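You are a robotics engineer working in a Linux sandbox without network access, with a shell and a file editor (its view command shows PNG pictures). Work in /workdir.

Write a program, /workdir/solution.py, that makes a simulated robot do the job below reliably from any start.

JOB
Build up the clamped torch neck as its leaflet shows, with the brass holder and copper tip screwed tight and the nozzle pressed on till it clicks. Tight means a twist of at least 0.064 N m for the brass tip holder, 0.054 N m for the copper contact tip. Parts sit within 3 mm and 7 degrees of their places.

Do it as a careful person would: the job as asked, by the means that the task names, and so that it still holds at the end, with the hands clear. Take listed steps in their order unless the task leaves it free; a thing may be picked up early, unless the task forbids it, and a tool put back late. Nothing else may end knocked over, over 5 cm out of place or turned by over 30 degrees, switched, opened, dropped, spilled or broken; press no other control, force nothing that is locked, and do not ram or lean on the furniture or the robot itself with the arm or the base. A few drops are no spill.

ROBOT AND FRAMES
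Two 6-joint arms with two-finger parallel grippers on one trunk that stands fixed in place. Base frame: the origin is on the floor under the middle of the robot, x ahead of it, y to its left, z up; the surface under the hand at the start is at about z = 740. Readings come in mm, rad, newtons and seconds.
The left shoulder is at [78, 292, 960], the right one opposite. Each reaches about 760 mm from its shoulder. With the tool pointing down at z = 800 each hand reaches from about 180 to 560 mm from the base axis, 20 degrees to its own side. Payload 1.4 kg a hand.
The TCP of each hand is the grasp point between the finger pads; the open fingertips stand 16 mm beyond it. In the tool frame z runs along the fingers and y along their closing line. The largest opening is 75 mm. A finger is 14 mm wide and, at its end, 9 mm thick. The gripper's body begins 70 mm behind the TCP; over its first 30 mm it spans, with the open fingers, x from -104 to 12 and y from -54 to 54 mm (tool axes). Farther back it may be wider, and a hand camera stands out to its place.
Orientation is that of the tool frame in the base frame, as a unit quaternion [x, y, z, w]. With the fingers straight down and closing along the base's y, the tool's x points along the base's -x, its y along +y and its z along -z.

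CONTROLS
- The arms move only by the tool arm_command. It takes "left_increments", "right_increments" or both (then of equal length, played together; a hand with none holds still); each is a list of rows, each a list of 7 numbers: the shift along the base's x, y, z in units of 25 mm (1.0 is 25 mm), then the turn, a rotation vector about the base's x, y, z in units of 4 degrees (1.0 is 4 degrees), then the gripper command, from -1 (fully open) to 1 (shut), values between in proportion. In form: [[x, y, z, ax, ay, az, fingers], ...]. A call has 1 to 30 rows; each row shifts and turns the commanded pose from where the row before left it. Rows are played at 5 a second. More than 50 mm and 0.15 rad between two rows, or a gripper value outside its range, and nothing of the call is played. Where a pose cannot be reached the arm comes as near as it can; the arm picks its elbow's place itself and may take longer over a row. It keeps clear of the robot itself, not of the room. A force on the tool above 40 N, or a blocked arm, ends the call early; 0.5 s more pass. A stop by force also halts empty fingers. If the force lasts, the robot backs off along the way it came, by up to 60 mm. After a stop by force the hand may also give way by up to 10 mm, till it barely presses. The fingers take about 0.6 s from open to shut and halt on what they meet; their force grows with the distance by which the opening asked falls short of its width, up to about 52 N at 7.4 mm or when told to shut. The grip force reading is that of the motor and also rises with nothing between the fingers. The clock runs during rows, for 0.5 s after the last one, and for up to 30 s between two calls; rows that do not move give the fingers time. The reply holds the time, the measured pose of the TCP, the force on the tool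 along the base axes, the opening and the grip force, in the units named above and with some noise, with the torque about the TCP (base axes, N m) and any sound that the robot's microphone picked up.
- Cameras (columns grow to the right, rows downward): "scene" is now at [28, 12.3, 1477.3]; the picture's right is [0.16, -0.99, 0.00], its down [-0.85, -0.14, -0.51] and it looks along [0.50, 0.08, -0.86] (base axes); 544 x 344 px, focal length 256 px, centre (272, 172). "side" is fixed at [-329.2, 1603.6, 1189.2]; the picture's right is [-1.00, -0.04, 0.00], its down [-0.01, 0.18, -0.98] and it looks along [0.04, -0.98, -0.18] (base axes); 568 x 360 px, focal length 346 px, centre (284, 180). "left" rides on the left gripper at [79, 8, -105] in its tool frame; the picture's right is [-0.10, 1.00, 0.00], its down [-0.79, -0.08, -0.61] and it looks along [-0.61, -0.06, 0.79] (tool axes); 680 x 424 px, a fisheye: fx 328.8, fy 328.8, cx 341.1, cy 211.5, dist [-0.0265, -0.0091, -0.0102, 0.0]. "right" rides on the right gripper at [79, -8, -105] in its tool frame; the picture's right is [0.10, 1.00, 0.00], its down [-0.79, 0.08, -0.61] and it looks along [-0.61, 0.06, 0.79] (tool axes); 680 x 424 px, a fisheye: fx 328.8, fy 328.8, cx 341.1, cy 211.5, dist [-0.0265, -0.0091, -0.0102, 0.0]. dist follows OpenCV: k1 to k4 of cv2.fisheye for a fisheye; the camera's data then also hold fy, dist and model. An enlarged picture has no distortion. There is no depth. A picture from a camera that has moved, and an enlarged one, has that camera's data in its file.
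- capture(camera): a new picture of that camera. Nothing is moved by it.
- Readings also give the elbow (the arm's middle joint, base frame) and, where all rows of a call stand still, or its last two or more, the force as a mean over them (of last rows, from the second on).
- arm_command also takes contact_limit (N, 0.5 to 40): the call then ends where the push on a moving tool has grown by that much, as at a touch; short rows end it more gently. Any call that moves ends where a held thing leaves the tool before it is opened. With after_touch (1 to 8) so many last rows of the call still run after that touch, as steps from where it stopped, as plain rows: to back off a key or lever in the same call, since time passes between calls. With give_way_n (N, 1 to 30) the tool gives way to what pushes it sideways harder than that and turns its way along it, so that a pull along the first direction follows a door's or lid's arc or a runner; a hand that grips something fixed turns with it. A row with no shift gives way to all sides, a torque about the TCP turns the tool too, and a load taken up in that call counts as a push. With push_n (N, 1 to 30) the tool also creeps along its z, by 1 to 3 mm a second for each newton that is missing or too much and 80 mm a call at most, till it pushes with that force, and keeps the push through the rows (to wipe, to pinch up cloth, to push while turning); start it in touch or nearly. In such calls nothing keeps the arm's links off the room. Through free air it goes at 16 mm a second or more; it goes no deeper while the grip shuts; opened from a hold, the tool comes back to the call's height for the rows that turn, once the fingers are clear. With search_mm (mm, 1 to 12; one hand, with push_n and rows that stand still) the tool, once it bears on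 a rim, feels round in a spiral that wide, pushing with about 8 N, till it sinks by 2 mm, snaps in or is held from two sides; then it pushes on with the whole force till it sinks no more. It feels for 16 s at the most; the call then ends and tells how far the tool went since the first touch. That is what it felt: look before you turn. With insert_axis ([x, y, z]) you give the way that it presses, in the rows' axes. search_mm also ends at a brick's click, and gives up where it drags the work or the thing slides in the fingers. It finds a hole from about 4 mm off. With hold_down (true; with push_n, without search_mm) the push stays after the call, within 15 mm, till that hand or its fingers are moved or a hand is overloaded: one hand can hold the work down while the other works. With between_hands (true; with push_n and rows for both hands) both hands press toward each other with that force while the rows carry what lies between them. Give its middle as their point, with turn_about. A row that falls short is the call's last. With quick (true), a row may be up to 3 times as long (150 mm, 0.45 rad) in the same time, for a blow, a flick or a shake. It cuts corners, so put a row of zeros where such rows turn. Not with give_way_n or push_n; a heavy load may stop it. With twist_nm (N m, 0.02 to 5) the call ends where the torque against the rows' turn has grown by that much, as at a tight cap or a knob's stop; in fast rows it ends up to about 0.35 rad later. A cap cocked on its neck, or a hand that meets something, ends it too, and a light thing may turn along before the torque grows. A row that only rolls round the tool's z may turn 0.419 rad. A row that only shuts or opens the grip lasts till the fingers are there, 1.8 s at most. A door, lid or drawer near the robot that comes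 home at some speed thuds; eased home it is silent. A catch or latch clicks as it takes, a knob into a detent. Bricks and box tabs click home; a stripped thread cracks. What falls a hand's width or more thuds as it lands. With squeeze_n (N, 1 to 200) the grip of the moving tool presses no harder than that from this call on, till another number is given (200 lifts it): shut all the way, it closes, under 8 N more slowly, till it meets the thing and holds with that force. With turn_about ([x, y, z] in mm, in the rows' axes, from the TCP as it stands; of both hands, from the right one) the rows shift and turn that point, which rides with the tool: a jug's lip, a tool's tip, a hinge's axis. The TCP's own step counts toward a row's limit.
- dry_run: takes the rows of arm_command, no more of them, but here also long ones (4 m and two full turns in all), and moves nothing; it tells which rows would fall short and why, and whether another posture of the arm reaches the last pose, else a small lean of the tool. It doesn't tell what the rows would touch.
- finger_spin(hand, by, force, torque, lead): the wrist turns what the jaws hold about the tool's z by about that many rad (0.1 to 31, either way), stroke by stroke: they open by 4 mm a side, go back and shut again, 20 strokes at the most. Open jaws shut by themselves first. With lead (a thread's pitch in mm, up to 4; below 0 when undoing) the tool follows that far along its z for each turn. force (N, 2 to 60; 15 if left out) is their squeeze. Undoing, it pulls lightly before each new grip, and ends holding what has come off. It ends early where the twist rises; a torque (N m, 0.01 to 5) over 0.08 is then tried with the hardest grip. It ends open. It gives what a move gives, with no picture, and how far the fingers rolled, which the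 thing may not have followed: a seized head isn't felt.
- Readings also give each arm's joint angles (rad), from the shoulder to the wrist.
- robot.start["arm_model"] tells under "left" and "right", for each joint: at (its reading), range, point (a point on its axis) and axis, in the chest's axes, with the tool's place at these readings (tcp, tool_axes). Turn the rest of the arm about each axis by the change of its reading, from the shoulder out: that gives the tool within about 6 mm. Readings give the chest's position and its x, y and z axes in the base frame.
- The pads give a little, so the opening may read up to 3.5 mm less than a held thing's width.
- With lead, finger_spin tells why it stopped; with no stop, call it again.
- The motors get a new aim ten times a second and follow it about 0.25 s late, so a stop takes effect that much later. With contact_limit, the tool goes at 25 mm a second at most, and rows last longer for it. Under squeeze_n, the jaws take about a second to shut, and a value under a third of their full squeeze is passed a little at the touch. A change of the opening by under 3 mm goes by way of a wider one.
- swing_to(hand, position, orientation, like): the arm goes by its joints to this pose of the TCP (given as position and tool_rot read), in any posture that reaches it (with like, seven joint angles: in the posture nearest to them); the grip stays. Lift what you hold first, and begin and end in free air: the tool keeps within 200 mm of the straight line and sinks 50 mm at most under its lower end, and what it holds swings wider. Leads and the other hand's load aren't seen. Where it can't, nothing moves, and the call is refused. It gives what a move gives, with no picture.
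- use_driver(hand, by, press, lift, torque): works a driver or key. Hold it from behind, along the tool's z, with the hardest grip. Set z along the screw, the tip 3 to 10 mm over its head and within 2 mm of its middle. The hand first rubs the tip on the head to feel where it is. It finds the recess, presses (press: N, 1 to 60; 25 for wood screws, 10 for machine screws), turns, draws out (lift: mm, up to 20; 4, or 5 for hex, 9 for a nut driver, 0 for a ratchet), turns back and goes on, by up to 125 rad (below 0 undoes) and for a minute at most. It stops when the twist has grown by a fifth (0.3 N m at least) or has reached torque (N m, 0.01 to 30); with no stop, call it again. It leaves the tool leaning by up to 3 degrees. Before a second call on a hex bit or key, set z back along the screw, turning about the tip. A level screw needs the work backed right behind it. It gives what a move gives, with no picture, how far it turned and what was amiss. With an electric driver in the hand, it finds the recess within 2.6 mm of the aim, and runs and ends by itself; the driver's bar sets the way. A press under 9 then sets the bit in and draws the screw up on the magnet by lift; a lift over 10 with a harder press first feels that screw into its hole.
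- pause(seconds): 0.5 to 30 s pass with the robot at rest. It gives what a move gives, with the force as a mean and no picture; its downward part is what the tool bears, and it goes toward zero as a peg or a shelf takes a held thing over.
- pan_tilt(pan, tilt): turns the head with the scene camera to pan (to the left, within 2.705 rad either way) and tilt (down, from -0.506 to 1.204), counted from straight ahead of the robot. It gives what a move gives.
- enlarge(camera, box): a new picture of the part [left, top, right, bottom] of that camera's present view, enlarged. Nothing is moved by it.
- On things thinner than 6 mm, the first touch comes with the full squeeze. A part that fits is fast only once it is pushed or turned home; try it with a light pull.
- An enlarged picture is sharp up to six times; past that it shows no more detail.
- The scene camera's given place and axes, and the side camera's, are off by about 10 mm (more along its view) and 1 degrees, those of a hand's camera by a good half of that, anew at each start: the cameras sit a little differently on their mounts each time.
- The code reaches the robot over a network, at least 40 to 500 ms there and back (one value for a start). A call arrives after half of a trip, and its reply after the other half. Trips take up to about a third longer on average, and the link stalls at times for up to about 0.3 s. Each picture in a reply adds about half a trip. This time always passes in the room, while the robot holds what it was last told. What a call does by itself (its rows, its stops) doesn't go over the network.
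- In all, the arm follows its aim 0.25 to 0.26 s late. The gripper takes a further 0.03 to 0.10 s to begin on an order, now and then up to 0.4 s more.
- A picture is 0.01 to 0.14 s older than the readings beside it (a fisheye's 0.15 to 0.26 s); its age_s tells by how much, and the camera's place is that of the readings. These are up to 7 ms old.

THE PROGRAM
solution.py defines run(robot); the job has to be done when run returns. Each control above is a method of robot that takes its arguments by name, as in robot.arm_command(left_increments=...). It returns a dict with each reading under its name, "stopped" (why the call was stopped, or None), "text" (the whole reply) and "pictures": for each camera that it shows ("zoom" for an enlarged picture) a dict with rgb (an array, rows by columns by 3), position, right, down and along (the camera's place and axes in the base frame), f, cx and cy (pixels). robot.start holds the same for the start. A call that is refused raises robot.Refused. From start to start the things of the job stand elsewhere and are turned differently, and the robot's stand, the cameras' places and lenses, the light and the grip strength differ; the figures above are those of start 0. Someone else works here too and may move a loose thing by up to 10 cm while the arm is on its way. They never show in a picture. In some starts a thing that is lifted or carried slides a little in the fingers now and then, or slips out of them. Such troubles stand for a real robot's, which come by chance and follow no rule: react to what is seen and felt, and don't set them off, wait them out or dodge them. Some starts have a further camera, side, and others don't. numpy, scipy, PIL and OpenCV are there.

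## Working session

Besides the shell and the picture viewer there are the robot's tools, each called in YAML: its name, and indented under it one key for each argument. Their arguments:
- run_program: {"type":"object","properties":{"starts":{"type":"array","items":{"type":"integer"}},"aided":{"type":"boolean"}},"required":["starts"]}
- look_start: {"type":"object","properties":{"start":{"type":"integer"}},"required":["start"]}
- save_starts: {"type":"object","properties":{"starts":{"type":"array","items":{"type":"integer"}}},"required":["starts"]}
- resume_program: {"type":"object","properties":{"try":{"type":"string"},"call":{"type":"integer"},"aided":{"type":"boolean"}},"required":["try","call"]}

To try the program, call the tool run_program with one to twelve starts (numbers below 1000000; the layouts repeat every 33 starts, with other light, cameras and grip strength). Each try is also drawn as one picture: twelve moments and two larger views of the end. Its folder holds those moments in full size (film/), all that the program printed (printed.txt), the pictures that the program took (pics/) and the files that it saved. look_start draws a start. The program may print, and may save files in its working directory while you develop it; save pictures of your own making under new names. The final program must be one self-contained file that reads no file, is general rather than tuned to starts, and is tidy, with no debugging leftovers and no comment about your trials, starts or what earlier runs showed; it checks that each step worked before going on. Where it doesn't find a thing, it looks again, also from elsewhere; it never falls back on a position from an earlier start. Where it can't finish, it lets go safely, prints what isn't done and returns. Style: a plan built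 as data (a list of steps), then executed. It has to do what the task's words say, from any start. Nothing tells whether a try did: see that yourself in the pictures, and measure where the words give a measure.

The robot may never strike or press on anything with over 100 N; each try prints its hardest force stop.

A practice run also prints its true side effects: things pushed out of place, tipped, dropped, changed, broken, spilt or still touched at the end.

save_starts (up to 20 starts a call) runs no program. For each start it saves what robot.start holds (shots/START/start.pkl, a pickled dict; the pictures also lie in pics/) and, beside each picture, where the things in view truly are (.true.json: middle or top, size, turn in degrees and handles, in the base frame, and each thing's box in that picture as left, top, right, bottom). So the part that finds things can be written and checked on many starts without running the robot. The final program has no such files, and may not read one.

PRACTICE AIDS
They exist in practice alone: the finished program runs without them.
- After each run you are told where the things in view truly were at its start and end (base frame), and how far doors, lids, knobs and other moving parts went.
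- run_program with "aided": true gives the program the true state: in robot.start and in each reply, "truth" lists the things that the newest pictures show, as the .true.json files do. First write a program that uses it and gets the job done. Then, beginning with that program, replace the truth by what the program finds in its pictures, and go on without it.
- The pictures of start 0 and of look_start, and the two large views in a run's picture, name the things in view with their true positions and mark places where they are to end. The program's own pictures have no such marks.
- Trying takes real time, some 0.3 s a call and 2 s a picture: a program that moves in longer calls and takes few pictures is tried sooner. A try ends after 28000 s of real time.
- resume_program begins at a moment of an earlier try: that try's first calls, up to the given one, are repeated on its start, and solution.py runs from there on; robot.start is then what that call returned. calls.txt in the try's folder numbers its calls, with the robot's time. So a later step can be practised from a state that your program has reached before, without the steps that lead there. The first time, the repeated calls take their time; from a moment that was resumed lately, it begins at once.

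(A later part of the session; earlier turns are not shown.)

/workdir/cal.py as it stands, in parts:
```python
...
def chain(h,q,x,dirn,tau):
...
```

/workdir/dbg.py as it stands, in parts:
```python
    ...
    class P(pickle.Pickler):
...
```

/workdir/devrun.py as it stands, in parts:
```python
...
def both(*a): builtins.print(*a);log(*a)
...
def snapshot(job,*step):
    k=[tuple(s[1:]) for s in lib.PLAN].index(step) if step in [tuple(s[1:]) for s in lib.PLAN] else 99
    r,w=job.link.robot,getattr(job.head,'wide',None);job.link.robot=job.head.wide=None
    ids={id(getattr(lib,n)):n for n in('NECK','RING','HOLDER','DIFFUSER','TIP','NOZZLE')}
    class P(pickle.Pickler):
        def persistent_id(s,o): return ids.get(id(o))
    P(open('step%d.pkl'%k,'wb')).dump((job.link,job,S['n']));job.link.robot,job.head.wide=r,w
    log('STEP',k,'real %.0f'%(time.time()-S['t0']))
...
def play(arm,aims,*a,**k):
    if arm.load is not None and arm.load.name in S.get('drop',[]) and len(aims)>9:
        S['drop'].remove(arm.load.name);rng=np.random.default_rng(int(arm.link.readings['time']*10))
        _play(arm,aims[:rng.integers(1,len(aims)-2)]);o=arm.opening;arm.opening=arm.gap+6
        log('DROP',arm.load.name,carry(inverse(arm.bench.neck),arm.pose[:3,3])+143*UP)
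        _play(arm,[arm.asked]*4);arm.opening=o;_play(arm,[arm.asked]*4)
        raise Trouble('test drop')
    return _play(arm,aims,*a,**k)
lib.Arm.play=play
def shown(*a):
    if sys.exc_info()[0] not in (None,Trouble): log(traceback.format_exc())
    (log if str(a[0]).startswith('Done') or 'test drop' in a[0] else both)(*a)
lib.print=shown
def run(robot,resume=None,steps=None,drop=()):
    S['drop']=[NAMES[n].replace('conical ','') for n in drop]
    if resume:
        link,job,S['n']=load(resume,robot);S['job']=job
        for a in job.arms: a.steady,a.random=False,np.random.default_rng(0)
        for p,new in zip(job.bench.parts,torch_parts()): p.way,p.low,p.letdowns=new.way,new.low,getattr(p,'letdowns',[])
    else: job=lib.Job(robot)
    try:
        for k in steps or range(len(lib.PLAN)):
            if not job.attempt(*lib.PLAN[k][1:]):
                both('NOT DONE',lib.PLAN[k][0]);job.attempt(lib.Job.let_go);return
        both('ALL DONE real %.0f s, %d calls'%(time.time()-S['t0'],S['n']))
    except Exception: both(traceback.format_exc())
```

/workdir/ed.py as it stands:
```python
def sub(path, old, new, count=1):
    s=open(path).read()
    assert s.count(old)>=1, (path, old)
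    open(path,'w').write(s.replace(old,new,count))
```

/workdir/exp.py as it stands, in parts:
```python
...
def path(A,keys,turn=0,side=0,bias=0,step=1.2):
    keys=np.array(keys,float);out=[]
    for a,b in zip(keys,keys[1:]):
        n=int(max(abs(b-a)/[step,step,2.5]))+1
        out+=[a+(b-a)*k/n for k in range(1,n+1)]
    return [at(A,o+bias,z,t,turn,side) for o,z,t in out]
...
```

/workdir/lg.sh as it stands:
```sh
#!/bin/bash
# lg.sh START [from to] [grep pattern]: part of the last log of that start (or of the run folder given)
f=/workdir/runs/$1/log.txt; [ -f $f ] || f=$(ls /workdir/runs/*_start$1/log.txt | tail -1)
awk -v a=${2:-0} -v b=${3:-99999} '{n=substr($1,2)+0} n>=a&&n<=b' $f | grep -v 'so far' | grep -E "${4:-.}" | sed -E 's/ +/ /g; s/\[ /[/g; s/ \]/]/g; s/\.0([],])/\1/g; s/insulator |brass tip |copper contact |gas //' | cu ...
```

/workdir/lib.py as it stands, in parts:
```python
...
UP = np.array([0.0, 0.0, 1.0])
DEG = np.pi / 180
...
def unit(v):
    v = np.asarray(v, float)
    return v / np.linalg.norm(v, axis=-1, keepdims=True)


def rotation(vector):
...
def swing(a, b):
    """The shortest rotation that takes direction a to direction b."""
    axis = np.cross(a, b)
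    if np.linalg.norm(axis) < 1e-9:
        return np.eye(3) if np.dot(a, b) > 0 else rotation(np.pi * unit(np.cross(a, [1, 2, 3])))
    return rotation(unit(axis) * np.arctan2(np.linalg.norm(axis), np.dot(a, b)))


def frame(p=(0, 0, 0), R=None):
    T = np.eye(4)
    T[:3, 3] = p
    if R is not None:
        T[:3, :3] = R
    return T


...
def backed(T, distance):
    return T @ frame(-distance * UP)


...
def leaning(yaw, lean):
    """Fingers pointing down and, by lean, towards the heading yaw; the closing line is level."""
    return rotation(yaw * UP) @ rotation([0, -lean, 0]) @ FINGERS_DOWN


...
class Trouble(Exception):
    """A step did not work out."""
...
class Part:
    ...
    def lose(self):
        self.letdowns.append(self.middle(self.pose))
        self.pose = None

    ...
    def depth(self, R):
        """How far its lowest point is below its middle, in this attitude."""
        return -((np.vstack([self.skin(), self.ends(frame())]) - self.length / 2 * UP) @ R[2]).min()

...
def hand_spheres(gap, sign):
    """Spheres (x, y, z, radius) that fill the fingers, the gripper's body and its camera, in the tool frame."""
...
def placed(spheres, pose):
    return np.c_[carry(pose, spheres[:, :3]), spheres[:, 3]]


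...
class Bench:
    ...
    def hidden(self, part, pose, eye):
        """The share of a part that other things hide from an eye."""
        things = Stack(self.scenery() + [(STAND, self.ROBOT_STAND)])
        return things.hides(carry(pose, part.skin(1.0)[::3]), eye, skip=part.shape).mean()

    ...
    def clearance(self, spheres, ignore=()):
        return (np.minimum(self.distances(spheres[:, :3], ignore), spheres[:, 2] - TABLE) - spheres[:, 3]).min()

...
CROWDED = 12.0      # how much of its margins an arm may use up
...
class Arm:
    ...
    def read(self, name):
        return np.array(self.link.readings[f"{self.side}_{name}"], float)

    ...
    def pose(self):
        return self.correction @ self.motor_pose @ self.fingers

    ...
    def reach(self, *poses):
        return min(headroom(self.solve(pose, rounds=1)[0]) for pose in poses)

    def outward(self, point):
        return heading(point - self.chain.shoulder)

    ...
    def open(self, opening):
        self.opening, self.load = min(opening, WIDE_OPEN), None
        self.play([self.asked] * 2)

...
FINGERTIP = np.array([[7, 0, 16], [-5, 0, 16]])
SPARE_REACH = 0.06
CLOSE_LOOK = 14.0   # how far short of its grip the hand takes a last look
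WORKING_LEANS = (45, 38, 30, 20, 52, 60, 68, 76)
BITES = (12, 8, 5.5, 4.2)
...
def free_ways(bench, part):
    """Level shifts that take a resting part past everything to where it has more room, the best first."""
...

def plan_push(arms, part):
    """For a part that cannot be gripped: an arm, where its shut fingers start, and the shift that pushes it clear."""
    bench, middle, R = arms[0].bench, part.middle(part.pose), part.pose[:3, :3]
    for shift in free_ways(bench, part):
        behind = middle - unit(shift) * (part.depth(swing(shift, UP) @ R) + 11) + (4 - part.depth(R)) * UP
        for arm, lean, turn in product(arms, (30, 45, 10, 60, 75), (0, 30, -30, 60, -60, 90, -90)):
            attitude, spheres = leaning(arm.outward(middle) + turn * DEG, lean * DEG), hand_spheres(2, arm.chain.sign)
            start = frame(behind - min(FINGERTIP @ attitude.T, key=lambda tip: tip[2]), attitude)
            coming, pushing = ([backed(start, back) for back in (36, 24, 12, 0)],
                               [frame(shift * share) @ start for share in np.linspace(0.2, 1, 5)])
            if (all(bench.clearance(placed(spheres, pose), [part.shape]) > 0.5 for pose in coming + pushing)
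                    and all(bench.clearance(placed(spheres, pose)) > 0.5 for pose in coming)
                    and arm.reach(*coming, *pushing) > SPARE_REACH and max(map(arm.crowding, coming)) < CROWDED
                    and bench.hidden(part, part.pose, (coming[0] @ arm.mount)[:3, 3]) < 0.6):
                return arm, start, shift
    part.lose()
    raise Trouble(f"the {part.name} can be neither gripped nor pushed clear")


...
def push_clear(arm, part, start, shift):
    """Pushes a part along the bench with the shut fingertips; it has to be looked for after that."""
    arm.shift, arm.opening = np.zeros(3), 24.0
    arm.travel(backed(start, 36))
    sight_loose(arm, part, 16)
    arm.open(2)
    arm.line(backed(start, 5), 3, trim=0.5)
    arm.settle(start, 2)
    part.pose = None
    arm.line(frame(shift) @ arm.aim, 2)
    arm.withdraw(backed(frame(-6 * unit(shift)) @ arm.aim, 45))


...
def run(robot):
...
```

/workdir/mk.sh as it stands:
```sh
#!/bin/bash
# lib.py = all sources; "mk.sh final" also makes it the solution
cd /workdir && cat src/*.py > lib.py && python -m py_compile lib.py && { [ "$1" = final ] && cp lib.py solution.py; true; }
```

```bash
cd /workdir && python - <<'E'
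from ed import sub
f='src/j_grasp.py'
s=open(f).read()
i=s.index('def plan_push(')
s=s[:i]+'''def can_push(arm, part, start, shift):
    """Whether the shut fingers can see a part, come in to a pose beside it and move on by a shift."""
    bench, spheres = arm.bench, hand_spheres(PUSHING_GAP, arm.chain.sign)
    coming = [backed(start, back) for back in (0, 12, 24, 36)]
    pushing = [frame(shift * share) @ start for share in np.linspace(0.2, 1, 5)]
    return (all(bench.clearance(placed(spheres, pose)) > 0.5 for pose in coming)
            and all(bench.clearance(placed(spheres, pose), [part.shape]) > 0.5 for pose in pushing)
            and arm.reach(*coming, *pushing) > SPARE_REACH and max(map(arm.crowding, coming + pushing)) < CROWDED
            and bench.hidden(part, part.pose, (coming[-1] @ arm.mount)[:3, 3]) < 0.6)


def plan_push(arms, part):
    """For a part that cannot be gripped: an arm, where its shut fingers start, and the shift that pushes it clear."""
    middle, R, hands = part.middle(part.pose), part.pose[:3, :3], []
    for arm, lean, turn, roll in product(arms, (45, 35, 55, 15), (0, 25, -25, 50, -50), (0, 45, -45, 90, -90)):
        attitude = leaning(arm.outward(middle) + turn * DEG, lean * DEG) @ rotation(roll * DEG * UP)
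        hands.append((arm, frame(-min(FINGERTIP @ attitude.T, key=lambda tip: tip[2]), attitude)))
    for shift in free_ways(arms[0].bench, part):
        behind = middle - unit(shift) * (part.depth(swing(shift, UP) @ R) + 9) + (4 - part.depth(R)) * UP
        for arm, hand in hands:
            if can_push(arm, part, frame(behind) @ hand, shift):
                return arm, frame(behind) @ hand, shift
    part.lose()
    raise Trouble(f"the {part.name} can be neither gripped nor pushed clear")
'''
open(f,'w').write(s)
sub(f,"WORKING_LEANS = (","PUSHING_GAP = 2.0\nWORKING_LEANS = (")
sub('src/k_work.py',"arm.open(2)","arm.open(PUSHING_GAP)")
sub('devrun.py',"        raise Trouble('test drop')","        S['force']=S.get('pushes');raise Trouble('test drop')")
sub('devrun.py',"def shown(*a):","""_pf=lib.plan_fetch
def pf(arms,part,*a):
    if S.get('force') and part.lifted: S['force']=False;return None
    return _pf(arms,part,*a)
lib.plan_fetch=pf
def shown(*a):""")
sub('devrun.py',"def run(robot,resume=None,steps=None,drop=()):","def run(robot,resume=None,steps=None,drop=(),pushes=False):\n    S['pushes']=pushes")
E
./mk.sh && awk 'length>120' lib.py; (timeout 560 python t21.py 6 20 on > o1.txt & timeout 560 python t21.py 7 20 on,any > o2.txt; wait); grep -hv "^('\|^PUSH" o1.txt o2.txt
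```

```text
0 L10 on r ring [-15. -32.] tilt 90 PUSH+ 16s
1 L11 on holder [-4. -9.] tilt 90 PUSH+ 24s
5 L17 on r ring [-9. -3.] tilt 90 PUSH+ 14s
9 L19 on nozzle [3. 7.] tilt 90 PUSH- 22s
10 L14 on r ring [  9. -49.] tilt 90 NONE 24s
11 L15 on holder [-25. -39.] tilt 90 PUSH+ 21s
12 L2 on ffuser [  5. -13.] tilt 90 PUSH- 36s
13 L11 on ct tip [-20. -26.] tilt 0 PUSH+ 21s
14 L3 on nozzle [ -4. -30.] tilt 90 PUSH+ 16s
15 L18 on r ring [ -6. -36.] tilt 0 PUSH- 33s
17 L16 on ffuser [3. 5.] tilt 90 PUSH+ 21s
18 L14 on ct tip [-22.  12.] tilt 0 NONE 38s
0 L19 on r ring [ 6. -2.] tilt 90 PUSH- 25s
1 L13 on holder [  5. -60.] tilt 0 NONE 51s
2 L2 on ffuser [-10. -37.] tilt 90 PUSH+ 20s
3 L16 on ct tip [-11. -22.] tilt 90 PUSH+ 12s
6 L19 any holder [-1. 41.] tilt 90 PUSH- 14s
10 L3 on r ring [  4. -12.] tilt 0 NONE 22s
12 L14 on ffuser [ -5. -56.] tilt 90 PUSH+ 19s
14 L9 on nozzle [ -5. -12.] tilt 90 PUSH+ 15s
17 L19 any ffuser [2. 8.] tilt 90 PUSH+ 20s
```

```bash
cd /workdir && python - <<'E'
from ed import sub
sub('devrun.py',"def shown(*a):\n","class Abort(Exception): pass\ndef shown(*a):\n    S['lost']=S.get('lost',0)+('nowhere' in a[0] or 'neither' in a[0])\n    if S['lost']>=3:\n        both(*a);snapshot(S['job']);raise Abort()\n")
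sub('devrun.py',"    except Exception: both(","    except Abort: both('ABORTED')\n    except Exception: both(")
E
cat > solution.py <<'E'
import sys,os; sys.path.insert(0,'/workdir')
import devrun
def run(robot):
    n=int(os.getcwd().split('start')[-1])
    devrun.run(robot,drop=[['ring','tip'],['holder','nozzle'],['diffuser','nozzle']][n%3] if n!=31 else [],pushes=n%2==0 )
E
cp solution.py stress.sol
```

```text
(no output)
```

run_program:
  starts: [31,0,1,2,10,11,14,15]
  aided: true

```text
start 31: the program ran to its end; ended at 1028 s after 615 calls; force stops 0; side effects: none; picture: runs/050_start31/film.png
truly, at the start (base frame, mm): insulator ring middle [459.0, 54.0, 746.0], turned -14.0 degrees; gas diffuser middle [347.0, 173.0, 749.0], turned -45.0 degrees; brass tip holder middle [256.0, 178.0, 753.0], turned -7.0 degrees; copper contact tip middle [306.0, 183.0, 757.0], turned 64.0 degrees; conical nozzle middle [474.0, 240.0, 778.0], turned -1.0 degrees; blue peg board middle [355.0, 252.0, 753.0], turned -44.0 degrees; black power lead middle [681.0, -104.0, 746.0]; yellow control lead middle [585.0, -9.0, 745.0]; leaflet middle [605.0, 452.0, 873.0], turned -29.0 degrees
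truly, at the end (base frame, mm): insulator ring middle [447.0, 340.0, 861.0], turned -9.0 degrees; gas diffuser middle [446.0, 340.0, 895.0], turned -96.0 degrees; brass tip holder middle [446.0, 340.0, 896.0], turned 95.0 degrees; copper contact tip middle [446.0, 340.0, 918.0], turned 159.0 degrees; conical nozzle middle [445.0, 340.0, 905.0], turned -36.0 degrees
Trouble: the gas diffuser lies badly in the fingers.
Trouble: the gas diffuser lies badly in the fingers.
The copper contact tip resists a twist of 0.117 N m.
ALL DONE real 768 s, 615 calls

start 0: the program ran to its end; ended at 1050 s after 717 calls; force stops 0; side effects: none; picture: runs/050_start0/film.png
truly, at the start (base frame, mm): insulator ring middle [408.0, 93.0, 746.0], turned -136.0 degrees; gas diffuser middle [459.0, 75.0, 752.0], turned -45.0 degrees; brass tip holder middle [443.0, -22.0, 765.0], turned -133.0 degrees; copper contact tip middle [357.0, -93.0, 757.0], turned 73.0 degrees; conical nozzle middle [393.0, 172.0, 778.0], turned 147.0 degrees; yellow control lead middle [407.0, -370.0, 745.0]; blue peg board middle [421.0, -129.0, 753.0], turned -94.0 degrees; yellow plug middle [523.0, -340.0, 749.0], turned -90.0 degrees; black power lead middle [408.0, -505.0, 746.0]; yellow plug middle [523.0, -400.0, 749.0], turned -90.0 degrees; black plug middle [523.0, -475.0, 751.0], turned -90.0 degrees; black plug middle [523.0, -535.0, 751.0], turned -90.0 degrees
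truly, at the end (base frame, mm): insulator ring middle [556.0, -25.0, 861.0], turned -113.0 degrees; gas diffuser middle [555.0, -25.0, 895.0], turned -12.0 degrees; brass tip holder middle [556.0, -25.0, 896.0], turned -62.0 degrees; copper contact tip middle [556.0, -25.0, 918.0], turned 60.0 degrees; conical nozzle middle [555.0, -25.0, 905.0], turned 162.0 degrees
 plan PUSH insulator ring right [504.73  18.58 761.03] z[25.89 20.24] yaw -142.0 [-38.32  81.43   0.  ]
 plan PUSH copper contact tip right [502.6  -21.84 755.38] z[40.31  4.09] yaw -84.2 [-24.27 -17.63   0.  ]
The copper contact tip resists a twist of 0.114 N m.
ALL DONE real 832 s, 717 calls

start 1: the program ran to its end; ended at 918 s after 604 calls; force stops 0; side effects: none; picture: runs/050_start1/film.png
truly, at the start (base frame, mm): insulator ring middle [404.0, 42.0, 758.0], turned -78.0 degrees; gas diffuser middle [493.0, 102.0, 752.0], turned -126.0 degrees; brass tip holder middle [356.0, 111.0, 753.0], turned 148.0 degrees; copper contact tip middle [354.0, -200.0, 757.0], turned -112.0 degrees; conical nozzle middle [385.0, 270.0, 778.0], turned 110.0 degrees; yellow control lead middle [407.0, -270.0, 745.0]; black power lead middle [408.0, -405.0, 746.0]; yellow plug middle [523.0, -300.0, 749.0], turned -90.0 degrees; yellow plug middle [523.0, -240.0, 749.0], turned -90.0 degrees; black plug middle [523.0, -375.0, 751.0], turned -90.0 degrees; black plug middle [523.0, -435.0, 751.0], turned -90.0 degrees; red plug middle [523.0, -510.0, 748.0], turned -90.0 degrees; blue peg board middle [427.0, 70.0, 753.0], turned -88.0 degrees
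truly, at the end (base frame, mm): insulator ring middle [556.0, 75.0, 861.0], turned -102.0 degrees; gas diffuser middle [556.0, 76.0, 895.0], turned -168.0 degrees; brass tip holder middle [556.0, 75.0, 896.0], turned 96.0 degrees; copper contact tip middle [556.0, 75.0, 918.0], turned -31.0 degrees; conical nozzle middle [556.0, 75.0, 906.0], turned 96.0 degrees
The copper contact tip resists a twist of 0.161 N m.
ALL DONE real 732 s, 604 calls

start 2: the program ran to its end; ended at 2594 s after 986 calls; force stops 0; side effects: none; picture: runs/050_start2/film.png
truly, at the start (base frame, mm): insulator ring middle [322.0, 7.0, 746.0], turned 49.0 degrees; gas diffuser middle [448.0, -128.0, 752.0], turned -61.0 degrees; brass tip holder middle [483.0, -89.0, 753.0], turned -92.0 degrees; copper contact tip middle [322.0, 208.0, 757.0], turned 84.0 degrees; conical nozzle middle [470.0, 28.0, 778.0], turned 122.0 degrees; blue peg board middle [404.0, 39.0, 753.0], turned -90.0 degrees; black power lead middle [408.0, -405.0, 746.0]; yellow control lead middle [407.0, -270.0, 745.0]; black plug middle [523.0, -435.0, 751.0], turned -90.0 degrees; red plug middle [523.0, -510.0, 748.0], turned -90.0 degrees; black plug middle [523.0, -375.0, 751.0], turned -90.0 degrees; yellow plug middle [523.0, -300.0, 749.0], turned -90.0 degrees; yellow plug middle [523.0, -240.0, 749.0], turned -90.0 degrees
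truly, at the end (base frame, mm): insulator ring middle [555.0, 75.0, 861.0], turned 114.0 degrees; gas diffuser middle [555.0, 75.0, 895.0], turned -149.0 degrees; brass tip holder middle [556.0, 75.0, 896.0], turned -115.0 degrees; copper contact tip middle [556.0, 75.0, 918.0], turned 149.0 degrees; conical nozzle middle [417.0, -74.0, 790.0], turned 163.0 degrees; yellow control lead middle [407.0, -270.0, 745.0]; black power lead middle [408.0, -405.0, 746.0]; yellow plug middle [523.0, -300.0, 749.0], turned -90.0 degrees; black plug middle [523.0, -375.0, 751.0], turned -90.0 degrees; yellow plug middle [523.0, -240.0, 749.0], turned -90.0 degrees; black plug middle [523.0, -435.0, 751.0], turned -90.0 degrees; red plug middle [523.0, -510.0, 748.0], turned -90.0 degrees; blue peg board middle [403.0, 38.0, 753.0], turned -90.0 degrees
 plan PUSH gas diffuser left [509.04 -64.76 755.3 ] z[39.54 -8.82] yaw 77.4 [-19.12  23.12   0.  ]
The copper contact tip resists a twist of 0.185 N m.
 plan PUSH nozzle left [399.53 -67.09 770.72] z[ 27.88 -29.4 ] yaw 78.7 [ 43.74 -41.07   0.  ]
Trouble: the nozzle is not where it was.
Trouble: the nozzle is not where it was.
Trouble: the nozzle is nowhere to be seen.
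Trouble: the nozzle is nowhere to be seen.
Trouble: the nozzle is not where it was.
Trouble: the nozzle is nowhere to be seen.
ABORTED

start 10: the program ran to its end; ended at 2340 s after 1070 calls; force stops 0; side effects: none; picture: runs/050_start10/film.png
truly, at the start (base frame, mm): insulator ring middle [384.0, 208.0, 746.0], turned 117.0 degrees; gas diffuser middle [427.0, -144.0, 752.0], turned 61.0 degrees; brass tip holder middle [446.0, 76.0, 753.0], turned -21.0 degrees; copper contact tip middle [283.0, -128.0, 757.0], turned -67.0 degrees; conical nozzle middle [362.0, -200.0, 778.0], turned 62.0 degrees; blue peg board middle [356.0, 5.0, 753.0], turned -90.0 degrees; yellow control lead middle [357.0, -320.0, 745.0]; yellow plug middle [473.0, -290.0, 749.0], turned -90.0 degrees; yellow plug middle [473.0, -350.0, 749.0], turned -90.0 degrees; black power lead middle [358.0, -455.0, 746.0]; black plug middle [473.0, -425.0, 751.0], turned -90.0 degrees
truly, at the end (base frame, mm): insulator ring middle [506.0, 24.0, 861.0], turned 177.0 degrees; gas diffuser middle [506.0, 25.0, 895.0], turned 121.0 degrees; brass tip holder middle [506.0, 25.0, 896.0], turned 57.0 degrees; copper contact tip middle [506.0, 25.0, 918.0], turned 39.0 degrees; conical nozzle middle [506.0, 25.0, 905.0], turned -133.0 degrees
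Trouble: the insulator ring lies badly in the fingers.
 plan PUSH brass tip holder left [450.49  90.72 755.31] z[ 34.99 -20.42] yaw -120.3 [-29.76  -3.76   0.  ]
The copper contact tip resists a twist of 0.152 N m.
 plan PUSH nozzle left [398.16  29.9  760.36] z[ 30.17 -27.04] yaw 138.1 [  9.27 -28.53   0.  ]
Trouble: the left arm stopped short: stopped in row 6 (left hand): the held thing left the tool; the commanded pose is now the measured one.
Trouble: the nozzle cannot be made out between the fingers.
Trouble: the nozzle is not between the fingers.
Trouble: the nozzle is not between the fingers.
ALL DONE real 2012 s, 1070 calls

start 11: the program ran to its end; ended at 977 s after 691 calls; force stops 0; side effects: none; picture: runs/050_start11/film.png
truly, at the start (base frame, mm): insulator ring middle [542.0, 195.0, 746.0], turned -160.0 degrees; gas diffuser middle [397.0, 74.0, 752.0], turned -80.0 degrees; brass tip holder middle [417.0, -107.0, 765.0], turned 86.0 degrees; conical nozzle middle [286.0, -25.0, 778.0], turned -122.0 degrees; yellow control lead middle [238.0, -196.0, 745.0]; blue peg board middle [430.0, -61.0, 753.0], turned -139.0 degrees; yellow plug middle [342.0, -257.0, 749.0], turned -135.0 degrees; yellow plug middle [299.0, -299.0, 749.0], turned -135.0 degrees; black power lead middle [143.0, -292.0, 746.0]; black plug middle [246.0, -352.0, 751.0], turned -135.0 degrees; black plug middle [204.0, -395.0, 751.0], turned -135.0 degrees
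truly, at the end (base frame, mm): insulator ring middle [588.0, -58.0, 861.0], turned 165.0 degrees; gas diffuser middle [587.0, -58.0, 895.0], turned -148.0 degrees; brass tip holder middle [588.0, -57.0, 896.0], turned 55.0 degrees; conical nozzle middle [587.0, -58.0, 905.0], turned 49.0 degrees
The copper contact tip resists a twist of 0.120 N m.
ALL DONE real 799 s, 691 calls

start 14: the program ran to its end; ended at 1249 s after 790 calls; force stops 0; side effects: none; picture: runs/050_start14/film.png
truly, at the start (base frame, mm): insulator ring middle [575.0, 217.0, 746.0], turned 26.0 degrees; gas diffuser middle [311.0, -51.0, 752.0], turned 0.0 degrees; brass tip holder middle [498.0, -65.0, 753.0], turned 174.0 degrees; copper contact tip middle [494.0, 187.0, 757.0], turned 40.0 degrees; conical nozzle middle [379.0, 82.0, 778.0], turned 75.0 degrees; yellow plug middle [342.0, -257.0, 749.0], turned -135.0 degrees; yellow plug middle [299.0, -299.0, 749.0], turned -135.0 degrees; yellow control lead middle [238.0, -196.0, 745.0]; black plug middle [246.0, -352.0, 751.0], turned -135.0 degrees; black plug middle [204.0, -395.0, 751.0], turned -135.0 degrees; black power lead middle [143.0, -292.0, 746.0]; blue peg board middle [467.0, 35.0, 753.0], turned -135.0 degrees; leaflet middle [708.0, -227.0, 873.0], turned -125.0 degrees; red plug middle [151.0, -448.0, 748.0], turned -135.0 degrees
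truly, at the end (base frame, mm): insulator ring middle [587.0, -57.0, 861.0], turned -21.0 degrees; gas diffuser middle [588.0, -57.0, 895.0], turned -85.0 degrees; brass tip holder middle [588.0, -57.0, 896.0], turned 174.0 degrees; copper contact tip middle [588.0, -57.0, 918.0], turned 4.0 degrees; conical nozzle middle [588.0, -57.0, 905.0], turned 33.0 degrees
 plan PUSH gas diffuser right [350.97 -43.73 770.76] z[31.91 24.96] yaw -87.2 [  3.77 -59.88   0.  ]
The copper contact tip resists a twist of 0.159 N m.
 plan PUSH nozzle right [502.77   9.98 770.66] z[32.08 24.75] yaw 162.9 [-16.86  88.41   0.  ]
ALL DONE real 973 s, 790 calls

start 15: the program ran to its end; ended at 986 s after 604 calls; force stops 0; side effects: none; picture: runs/050_start15/film.png
truly, at the start (base frame, mm): insulator ring middle [273.0, -4.0, 746.0], turned 17.0 degrees; gas diffuser middle [443.0, 19.0, 752.0], turned -135.0 degrees; brass tip holder middle [343.0, 18.0, 765.0], turned 85.0 degrees; copper contact tip middle [492.0, 142.0, 757.0], turned -119.0 degrees; conical nozzle middle [409.0, 127.0, 778.0], turned 17.0 degrees; yellow control lead middle [357.0, -270.0, 745.0]; yellow plug middle [473.0, -300.0, 749.0], turned -90.0 degrees; yellow plug middle [473.0, -240.0, 749.0], turned -90.0 degrees; black plug middle [473.0, -375.0, 751.0], turned -90.0 degrees; black power lead middle [358.0, -405.0, 746.0]; black plug middle [473.0, -435.0, 751.0], turned -90.0 degrees; red plug middle [473.0, -510.0, 748.0], turned -90.0 degrees; blue peg board middle [346.0, 60.0, 753.0], turned -87.0 degrees; leaflet middle [675.0, 62.0, 873.0], turned -83.0 degrees
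truly, at the end (base frame, mm): insulator ring middle [506.0, 75.0, 861.0], turned 78.0 degrees; gas diffuser middle [506.0, 75.0, 895.0], turned -162.0 degrees; brass tip holder middle [506.0, 75.0, 896.0], turned 125.0 degrees; copper contact tip middle [506.0, 75.0, 918.0], turned -92.0 degrees; conical nozzle middle [505.0, 75.0, 905.0], turned -11.0 degrees
The copper contact tip resists a twist of 0.157 N m.
ALL DONE real 746 s, 604 calls
```

```bash
cd /workdir; grep -n "DROP" runs/050_start{2,10}/log.txt; ./lg.sh 2 600 760 'plan|see|Trouble|found|merit|!!|shut|STEP|settled|touched|DROP' | head -50
```

```text
runs/050_start2/log.txt:121:[264 409s] DROP gas diffuser [ -47.69 -112.72  155.31]
runs/050_start2/log.txt:237:[551 850s] DROP nozzle [-42.    -3.   287.72]
runs/050_start10/log.txt:82:[160 265s] DROP brass tip holder [-63.1   49.49  78.75]
runs/050_start10/log.txt:259:[602 1056s] DROP nozzle [-26.21   0.53 307.01]
[618 967s] merit nozzle 0.43
[624 999s] merit nozzle 0.25
[628 1024s] merit nozzle 0.28
[634 1055s] merit nozzle 0.52
[638 1081s] merit nozzle 0.20
[644 1113s] merit nozzle 0.28
[648 1139s] merit nozzle 0.41
[654 1175s] merit nozzle 0.46
[658 1201s] merit nozzle 0.26
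[658 1201s] plan PUSH nozzle left [399.53 -67.09 770.72] z[27.88 -29.4] yaw 78.7 [43.74 -41.07 0.]
[665 1243s] see nozzle loose [0.82 -7.07 -7.93 1.86 0.28 -0.02] 0.51 372 | rel [-136.74 -158.38 -138.85] gap 24.0 ([417, -74, 790], 163, 180, [752, 828])
[666 1243s] Trouble: the nozzle is not where it was.
[685 1280s] merit nozzle 0.58
[685 1280s] found nozzle (array([425.14, -85. , 790.08]), 1) ([417, -74, 790], 163, 180, [752, 828])
[690 1321s] see nozzle loose [-4.97 -1.75 -4.54 0.07 -0.44 0.] 0.26 650 | rel [-4.97 -1.75 -9.54] gap 35.9 ([417, -74, 790], 163, 180, [752, 828])
[691 1321s] see nozzle loose [8.11 -16.28 -3.39 -9.53 0.8 -0.07] 0.39 540 | rel [8.11 -16.28 20.61] gap 35.9 ([417, -74, 790], 163, 180, [752, 828])
[696 1329s] see nozzle loose [-12.92 2.79 -4.73 -0.55 -0.11 0.] 0.30 649 | rel [-12.92 2.79 -9.73] gap 35.9 ([417, -74, 790], 163, 180, [752, 828])
[697 1329s] see nozzle loose [4.83 9.53 -5.08 -0.22 0.37 -0.] 0.32 245 | rel [4.83 9.53 18.92] gap 35.9 ([417, -74, 790], 163, 180, [752, 828])
[703 1347s] merit nozzle 0.53
[709 1382s] merit nozzle 0.37
[713 1412s] merit nozzle 0.23
[719 1446s] merit nozzle 0.33
[723 1475s] merit nozzle 0.20
[730 1513s] merit nozzle 0.40
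[734 1536s] merit nozzle 0.35
[740 1568s] merit nozzle 0.48
[744 1594s] merit nozzle 0.22
[744 1594s] plan nozzle l c0 l45 lo16 o14 p29 [425.8 -82.24 784.34] z[-11.02 -39.09] yaw 75.8 None at [-138. -151. -93.]
[750 1626s] see nozzle loose [-6.03 -12.68 0.31 -0.09 -0.5 0.] 0.45 648 | rel [-143.64 -163.98 -130.61] gap 41.2 ([417, -74, 790], 163, 180, [752, 828])
[751 1626s] Trouble: the nozzle is not where it was.
```

```bash
cd /workdir && ./lg.sh 31 250 360 'plan|see|Trouble|found|merit|!!|shut|STEP|settled|touched|DROP' | head -40; ./lg.sh 10 0 130 'plan|see|Trouble|found|merit|!!|shut|STEP|settled|touched|DROP' | head -24
```

```text
[250 431s] see holder on [-1.18 0.12 0.14 -0.06 -0. -0.06] 0.91 306 | rel [-1.18 0.12 0.42] gap 26.0 ([446, 340, 896], 95, 0, [883, 909])
[253 437s] STEP 5 real 367
[253 437s] plan diffuser l c5 l60 lo4 o10 p17 [361.96 164.48 758.37] z[18.99 21.44] yaw 48.5 None at [-189. -47. -133.]
[258 447s] see diffuser loose [-0.26 2.02 -4.32 -0.4 0.42 -4.8] 0.77 264 | rel [-110.43 -173.19 -137.31] gap 30.0 ([347, 173, 749], -45, 90, [737, 761])
[258 447s] plan diffuser l c6 l60 lo4 o14 p13 [363.77 162.56 761.74] z[11.85 29.07] yaw 35.2 None at [-189. -47. -133.]
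[262 453s] see diffuser loose [-0.24 -0.78 5.99 -0.05 0.06 -0.18] 0.98 170 | rel [-93.77 -158.72 -127.01] gap 34.2 ([347, 173, 749], -45, 90, [737, 761])
[266 459s] settled [0.68 -0.38 3.99] F [-4.8 -8.1 12.2]
[270 464s] touched [1.17 0.65 4.27] F [-3.9 -6. 11.9]
[271 466s] shut gap 17.8 55.3 miss [1.55 1.55 -0.75] F [-1.9 -2.3 7.6]
[274 469s] see diffuser held [-1.59 1.21 0.03 -0.03 0.03 0.06] 0.85 187 | rel [-95.43 -154.32 -106.78] gap 17.8 ([346, 176, 777], -45, 89, [767, 788])
[274 469s] Trouble: the diffuser lies badly in the fingers.
[281 484s] see diffuser held [-0. 0.28 0.14 0.04 -0.04 0.06] 0.85 186 | rel [-12.41 -276.2 -98.67] gap 17.8 ([446, 73, 784], 136, 88, [771, 796])
[283 488s] settled [-0.26 -0.06 -0.3] F [-3.5 1. -0.3]
[295 501s] touched [-0.07 -1.52 0.75] F [7.4 -2. -1.4]
[298 505s] plan diffuser l c6 l60 lo4 o14 p13 [458.54 64.51 761.74] z[29.34 11.18] yaw 53.5 None at [-190. -190. -133.]
[303 520s] see diffuser loose [1.84 -0.99 2.19 0.04 -0.04 0.68] 0.97 168 | rel [-9.78 -278.16 -130.81] gap 33.8 ([447, 71, 750], 136, 90, [737, 762])
[303 520s] plan diffuser l c6 l60 lo4 o14 p13 [458.57 64.43 761.74] z[29.2 11.52] yaw 54.2 None at [-190. -190. -133.]
[307 525s] see diffuser loose [-0.66 -1.65 -0.16 0.06 -0.06 -0.28] 0.97 167 | rel [4.59 -261.75 -133.16] gap 33.8 ([447, 71, 750], 136, 90, [737, 762])
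[311 531s] settled [-0.26 1.06 3.77] F [-5.3 -3.1 8.7]
[314 535s] touched [1.2 1.81 3.91] F [-3.5 -2. 6.2]
[315 536s] shut gap 18.4 54.9 miss [0.86 1.62 -1.28] F [-3.7 2. 5.7]
[318 540s] see diffuser held [0.54 -0.49 1.06 0.18 -0.18 -0.03] 0.80 191 | rel [7.24 -261.48 -105.47] gap 18.4 ([449, 69, 777], 136, 91, [765, 789])
[318 540s] Trouble: the diffuser lies badly in the fingers.
[325 554s] see diffuser held [-0.11 0.11 -0.12 -0.01 0.01 0.] 0.91 191 | rel [-11.86 -278.27 -99.15] gap 18.4 ([446, 71, 781], -46, 92, [767, 795])
[326 556s] settled [0.01 0.31 0.32] F [-0.4 -0.3 0.6]
[336 569s] touched [0.2 -0.93 2.77] F [-3.4 1.4 0.3]
[339 573s] plan diffuser l c7 l68 lo4 o14 p17 [468.22 69.74 758.71] z[-15.18 -15.18] yaw -135.0 None at [-190. -190. -133.]
[343 578s] see diffuser loose [-1.13 0.63 3.27 -0.38 0.37 0.33] 0.92 276 | rel [-12.76 -276.54 -129.73] gap 34.2 ([445, 74, 750], -44, 90, [736, 764])
[343 578s] plan diffuser l c7 l68 lo4 o14 p17 [468.21 69.76 758.71] z[-15.09 -15.26] yaw -134.7 None at [-190. -190. -133.]
[347 584s] see diffuser loose [-0.27 0.06 -0.41 -0.38 0.37 -0.06] 0.89 300 | rel [-11.84 -277.16 -133.41] gap 34.2 ([445, 74, 750], -44, 90, [736, 764])
[350 589s] settled [0.72 0.47 0.01] F [7.8 -0.6 0.7]
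[351 590s] shut gap 17.9 54.9 miss [-1.43 0.76 -0.44] F [2.8 -0.7 1.2]
[354 594s] see diffuser held [-0.02 0.14 0.71 -0.82 0.81 -0.15] 0.86 233 | rel [-11.99 -276.84 -99.72] gap 17.9 ([444, 73, 782], -44, 89, [768, 796])
[360 608s] see diffuser held [0.21 0.08 0. -0.03 -0.09 0.] 0.83 233 | rel [0.05 -1.4 49.72] gap 17.9 ([446, 339, 945], -97, 180, [933, 957])
[0 0s] STEP 0 real 1
[3 13s] STEP 1 real 6
[18 16s] merit ring 0.99
[18 16s] merit tip 0.99
[18 16s] merit holder 0.96
[18 16s] merit nozzle 0.94
[18 16s] merit diffuser 0.87
[18 16s] found ring (array([376.39, 209.6 , 745.93]), 0) ([384, 208, 746], 117, 0, [740, 752])
[18 16s] found tip (array([282.99, -130.69, 756.97]), 0) ([283, -128, 757], -67, 0, [740, 774])
[18 16s] found holder (array([441.88, 78.3 , 752.99]), 0) ([446, 76, 753], -21, 0, [740, 766])
[18 16s] found nozzle (array([363.62, -201.47, 778.12]), 0) ([362, -200, 778], 62, 0, [740, 816])
[18 16s] found diffuser (array([427.92, -143.72, 752.04]), 1) ([427, -144, 752], 61, 0, [740, 764])
[18 16s] STEP 2 real 28
[18 16s] plan ring l c1 l45 lo1 o14 p8 [369.79 207.9 757.41] z[39.07 10.25] yaw -164.7 None at [-124. 184. -137.]
[64 107s] see ring loose [2.59 -0.19 -1.55 0.69 0.24 -0.] 0.83 369 | rel [-125.12 180.63 -144.62] gap 42.9 ([384, 208, 746], 117, 0, [740, 752])
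[64 107s] plan ring l c1 l45 lo1 o14 p8 [369.77 207.83 757.46] z[39.14 10.48] yaw -165.0 None at [-124. 184. -137.]
[68 113s] see ring loose [-0.35 0.01 0.06 0.46 0.27 0.] 0.74 368 | rel [-128.05 180.85 -142.94] gap 42.9 ([384, 208, 746], 117, 0, [740, 752])
[70 118s] settled [0.83 0.12 -0.09] F [-4.2 0.8 3.3]
[71 120s] shut gap 26.7 50.0 miss [0.63 -0.16 0.14] F [-0.9 -1.2 0.4]
[74 123s] see ring held [-1.5 -0.49 -0.01 0.12 0.13 -0.] 0.93 292 | rel [-129.35 180.04 -107.63] gap 26.7 ([383, 207, 781], 117, 0, [775, 787])
[79 131s] see ring held [0.24 -0.33 -6.48 -0.43 -0.3 -0.] 0.86 322 | rel [0.92 -0.69 22.9] gap 26.4 ([507, 24, 912], 72, 1, [905, 918])
[79 131s] Trouble: the ring lies badly in the fingers.
[85 143s] see ring held [0.41 0.3 -4.53 0.45 -1.59 0.] 0.88 348 | rel [-61.46 108.26 -111.83] gap 26.6 ([446, 135, 778], 118, 2, [772, 785])
[88 148s] settled [0.2 -0.54 -0.31] F [1. 0.3 -1.6]
```

```bash
cd /workdir && cat > t28.py <<'E'
from dbg import *
def pose(p,zx,zy,yaw):
    z=np.array([np.radians(zx),np.radians(zy),0]);z[2]=-np.sqrt(1-z@z);h=np.array([np.cos(yaw*DEG),np.sin(yaw*DEG),0]);h[2]=-(h@z)/z[2];x=unit(h)
    return frame(p,np.c_[x,np.cross(z,x),z])
for T,gap in ((pose([0,0,761.74],11.85,29.07,35.2),34),(pose([0,0,761.74],29.47,-10.83,-52.8),34),(pose([0,0,758.71],-15.09,-15.26,-134.7),34),(pose([0,0,758.36],-28.65,0,180),34)):
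    S=hand_spheres(gap,1);P=placed(S,T);d=P[:,2]-P[:,3]-740
    print(T[2,:3]);
    for k in np.argsort(d)[:14]: print('  ',S[k],round(d[k],1),end=';')
    print();print('  body',d[64:].min(),S[64+d[64:].argmin()])
E
python t28.py; grep -h "settled" runs/0{44,46,49,50}_*/log.txt | awk '{gsub(/[\[\]]/," ");if($6>2)print}' | wc -l;  grep -h "settled" runs/0{44,46,49,50}_*/log.txt | wc -l; for f in runs/0{44,46,49,50}_*/log.txt; do awk -v f=$f '/ plan /{p=$0} /settled/{s=$0;gsub(/[\[\]]/," ");if($6>1.8)print f,p,s}' $f; done | sed -E 's/ +/ /g; s/runs.//; s/.log.txt//' | cut -c1-210
```

```text
[ 0.48 -0.26 -0.84]
   [-4.32 18.6  14.5   1.6 ] 1.1;   [-7.37 19.   11.    2.  ] 2.1;   [-1.08 18.6  14.5   1.6 ] 2.7;   [-10.93  19.4    7.     2.4 ] 3.2;   [-3.25 19.   11.    2.  ] 4.1;   [ 2.16 18.6  14.5   1.6 ] 4.2;   [-15.38  19.9    2.     2.9 ] 4.6;   [-5.75 19.4   7.    2.4 ] 5.7;   [ 5.4 18.6 14.5  1.6] 5.8;   [ 0.88 19.   11.    2.  ] 6.0;   [-20.86  20.4   -4.     3.4 ] 6.3;   [-8.89 19.9   2.    2.9 ] 7.7;   [ 5. 19. 11.  2.] 8.0;   [-0.58 19.4   7.    2.4 ] 8.2;
  body 8.668041244854521 [-88.  30. -60.  13.]
[ 0.48 -0.26 -0.84]
   [-4.32 18.6  14.5   1.6 ] 1.1;   [-7.37 19.   11.    2.  ] 2.1;   [-1.08 18.6  14.5   1.6 ] 2.7;   [-10.93  19.4    7.     2.4 ] 3.2;   [-3.25 19.   11.    2.  ] 4.1;   [ 2.16 18.6  14.5   1.6 ] 4.2;   [-15.38  19.9    2.     2.9 ] 4.6;   [-5.75 19.4   7.    2.4 ] 5.7;   [ 5.4 18.6 14.5  1.6] 5.8;   [ 0.88 19.   11.    2.  ] 6.0;   [-20.86  20.4   -4.     3.4 ] 6.3;   [-8.89 19.9   2.    2.9 ] 7.7;   [ 5. 19. 11.  2.] 8.0;   [-0.58 19.4   7.    2.4 ] 8.2;
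  body 8.657492964022595 [-88.  30. -60.  13.]
[ 0.37 -0.   -0.93]
   [-4.32 18.6  14.5   1.6 ] 2.0;   [ -4.32 -18.6   14.5    1.6 ] 2.0;   [-1.08 18.6  14.5   1.6 ] 3.3;   [ -1.08 -18.6   14.5    1.6 ] 3.3;   [-7.37 19.   11.    2.  ] 3.7;   [ -7.37 -19.    11.     2.  ] 3.8;   [ 2.16 18.6  14.5   1.6 ] 4.5;   [  2.16 -18.6   14.5    1.6 ] 4.5;   [-3.25 19.   11.    2.  ] 5.3;   [ -3.25 -19.    11.     2.  ] 5.3;   [ 5.4 18.6 14.5  1.6] 5.7;   [  5.4 -18.6  14.5   1.6] 5.7;   [-10.93  19.4    7.     2.4 ] 5.7;   [-10.93 -19.4    7.     2.4 ] 5.7;
  body 28.376449411549288 [-88.  30. -60.  13.]
[ 0.5  -0.   -0.87]
   [-4.32 18.6  14.5   1.6 ] 2.0;   [ -4.32 -18.6   14.5    1.6 ] 2.0;   [ -7.37 -19.    11.     2.  ] 3.1;   [-7.37 19.   11.    2.  ] 3.1;   [-1.08 18.6  14.5   1.6 ] 3.7;   [ -1.08 -18.6   14.5    1.6 ] 3.7;   [-10.93 -19.4    7.     2.4 ] 4.4;   [-10.93  19.4    7.     2.4 ] 4.4;   [ -3.25 -19.    11.     2.  ] 5.2;   [-3.25 19.   11.    2.  ] 5.2;   [  2.16 -18.6   14.5    1.6 ] 5.3;   [ 2.16 18.6  14.5   1.6 ] 5.3;   [-15.38  19.9    2.     2.9 ] 6.0;   [-15.38 -19.9    2.     2.9 ] 6.0;
  body 13.31700721038169 [-88.  30. -60.  13.]
14
249
044_start49 [292 430s] plan copper contact tip l c2 l-30 lo11 o14 p10 [196.71 360.57 767.36] z[-28.65 -0. ] yaw -180.0 RELAY [317.2 431.28 740. ] z[0. 0.] yaw 105.0 [299 446s] settled [-1.2 -0.22 2.96] F [-0.4 
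046_start39 [521 949s] plan nozzle l c1 l45 lo16 o14 p29 [290.9 158.91 772.26] z[ 0.01 -40.51] yaw 90.0 None [540 989s] settled [ 0.92 -5.64 15.01] F [ 1. -0.6 6.4]
046_start41 [316 573s] plan gas diffuser r c5 l60 lo4 o14 p13 [368.86 51.3 761.74] z[30.15 -8.75] yaw -48.8 None [323 583s] settled [-0.09 0.07 3.6 ] F [-2.7 4.2 6.3]
049_start41 [253 450s] plan gas diffuser r c5 l60 lo4 o14 p13 [369.05 51.9 761.74] z[ 29.47 -10.83] yaw -52.8 None [261 461s] settled [-0.15 -0.11 2.91] F [-4.6 -1.7 5.6]
049_start8 [254 387s] plan gas diffuser r c5 l60 lo4 o14 p13 [363.22 48.39 761.74] z[30.43 -7.72] yaw -46.9 None [262 396s] settled [ 0.22 -0.84 2.87] F [-5.3 1.5 9. ]
050_start10 [181 282s] plan PUSH brass tip holder left [450.49 90.72 755.31] z[ 34.99 -20.42] yaw -120.3 [-29.76 -3.76 0. ] [191 319s] settled [-2.08 -1.23 2.43] F [-7.1 6.3 8.1]
050_start10 [697 1251s] plan nozzle l c7 l76 lo16 o14 p20 [429.82 159.64 761.94] z[-13.88 -14.37] yaw 176.2 None at [ -60. 130. -130.] [705 1264s] settled [-0.44 0.99 2.11] F [-0.4 1. 5.8]
050_start10 [797 1478s] plan nozzle l c12 l76 lo16 o14 p20 [419.99 225.21 761.94] z[-11.11 16.61] yaw 173.5 None at [ -68. 198. -130.] [805 1492s] settled [ 0.81 -0.36 2.24] F [ 5.1 -1.9 6. ]
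050_start10 [927 1922s] plan nozzle l c17 l76 lo16 o14 p20 [420.75 229.09 761.94] z[-15.87 -12.14] yaw 167.7 None at [ -68. 198. -130.] [935 1936s] settled [1.14 0.36 2.29] F [4.5 1. 5.2]
050_start10 [1008 2232s] plan nozzle l c18 l76 lo16 o14 p20 [407.69 195.39 761.94] z[-11.15 16.58] yaw 173.7 None at [ -81. 169. -130.] [1016 2246s] settled [ 0.32 -0.3 2.07] F [2.2 0. 6.3]
050_start11 [629 895s] plan nozzle r c6 l60 lo16 o14 p32 [458.06 67.22 761.57] z[ 29.3 -11.26] yaw -53.7 None at [-180. -0. -130.] [638 906s] settled [-0.43 -0.73 3.28] F [-5.6 -4. 9. ]
050_start2 [284 422s] plan PUSH gas diffuser left [509.04 -64.76 755.3 ] z[39.54 -8.82] yaw 77.4 [-19.12 23.12 0. ] [296 456s] settled [0.24 0.31 2.2 ] F [-7.4 -4.3 8.3]
050_start31 [258 447s] plan gas diffuser l c6 l60 lo4 o14 p13 [363.77 162.56 761.74] z[11.85 29.07] yaw 35.2 None at [-189. -47. -133.] [266 459s] settled [ 0.68 -0.38 3.99] F [-4.8 -8.1 12.2]
050_start31 [303 520s] plan gas diffuser l c6 l60 lo4 o14 p13 [458.57 64.43 761.74] z[29.2 11.52] yaw 54.2 None at [-190. -190. -133.] [311 531s] settled [-0.26 1.06 3.77] F [-5.3 -3.1 8.7]
```

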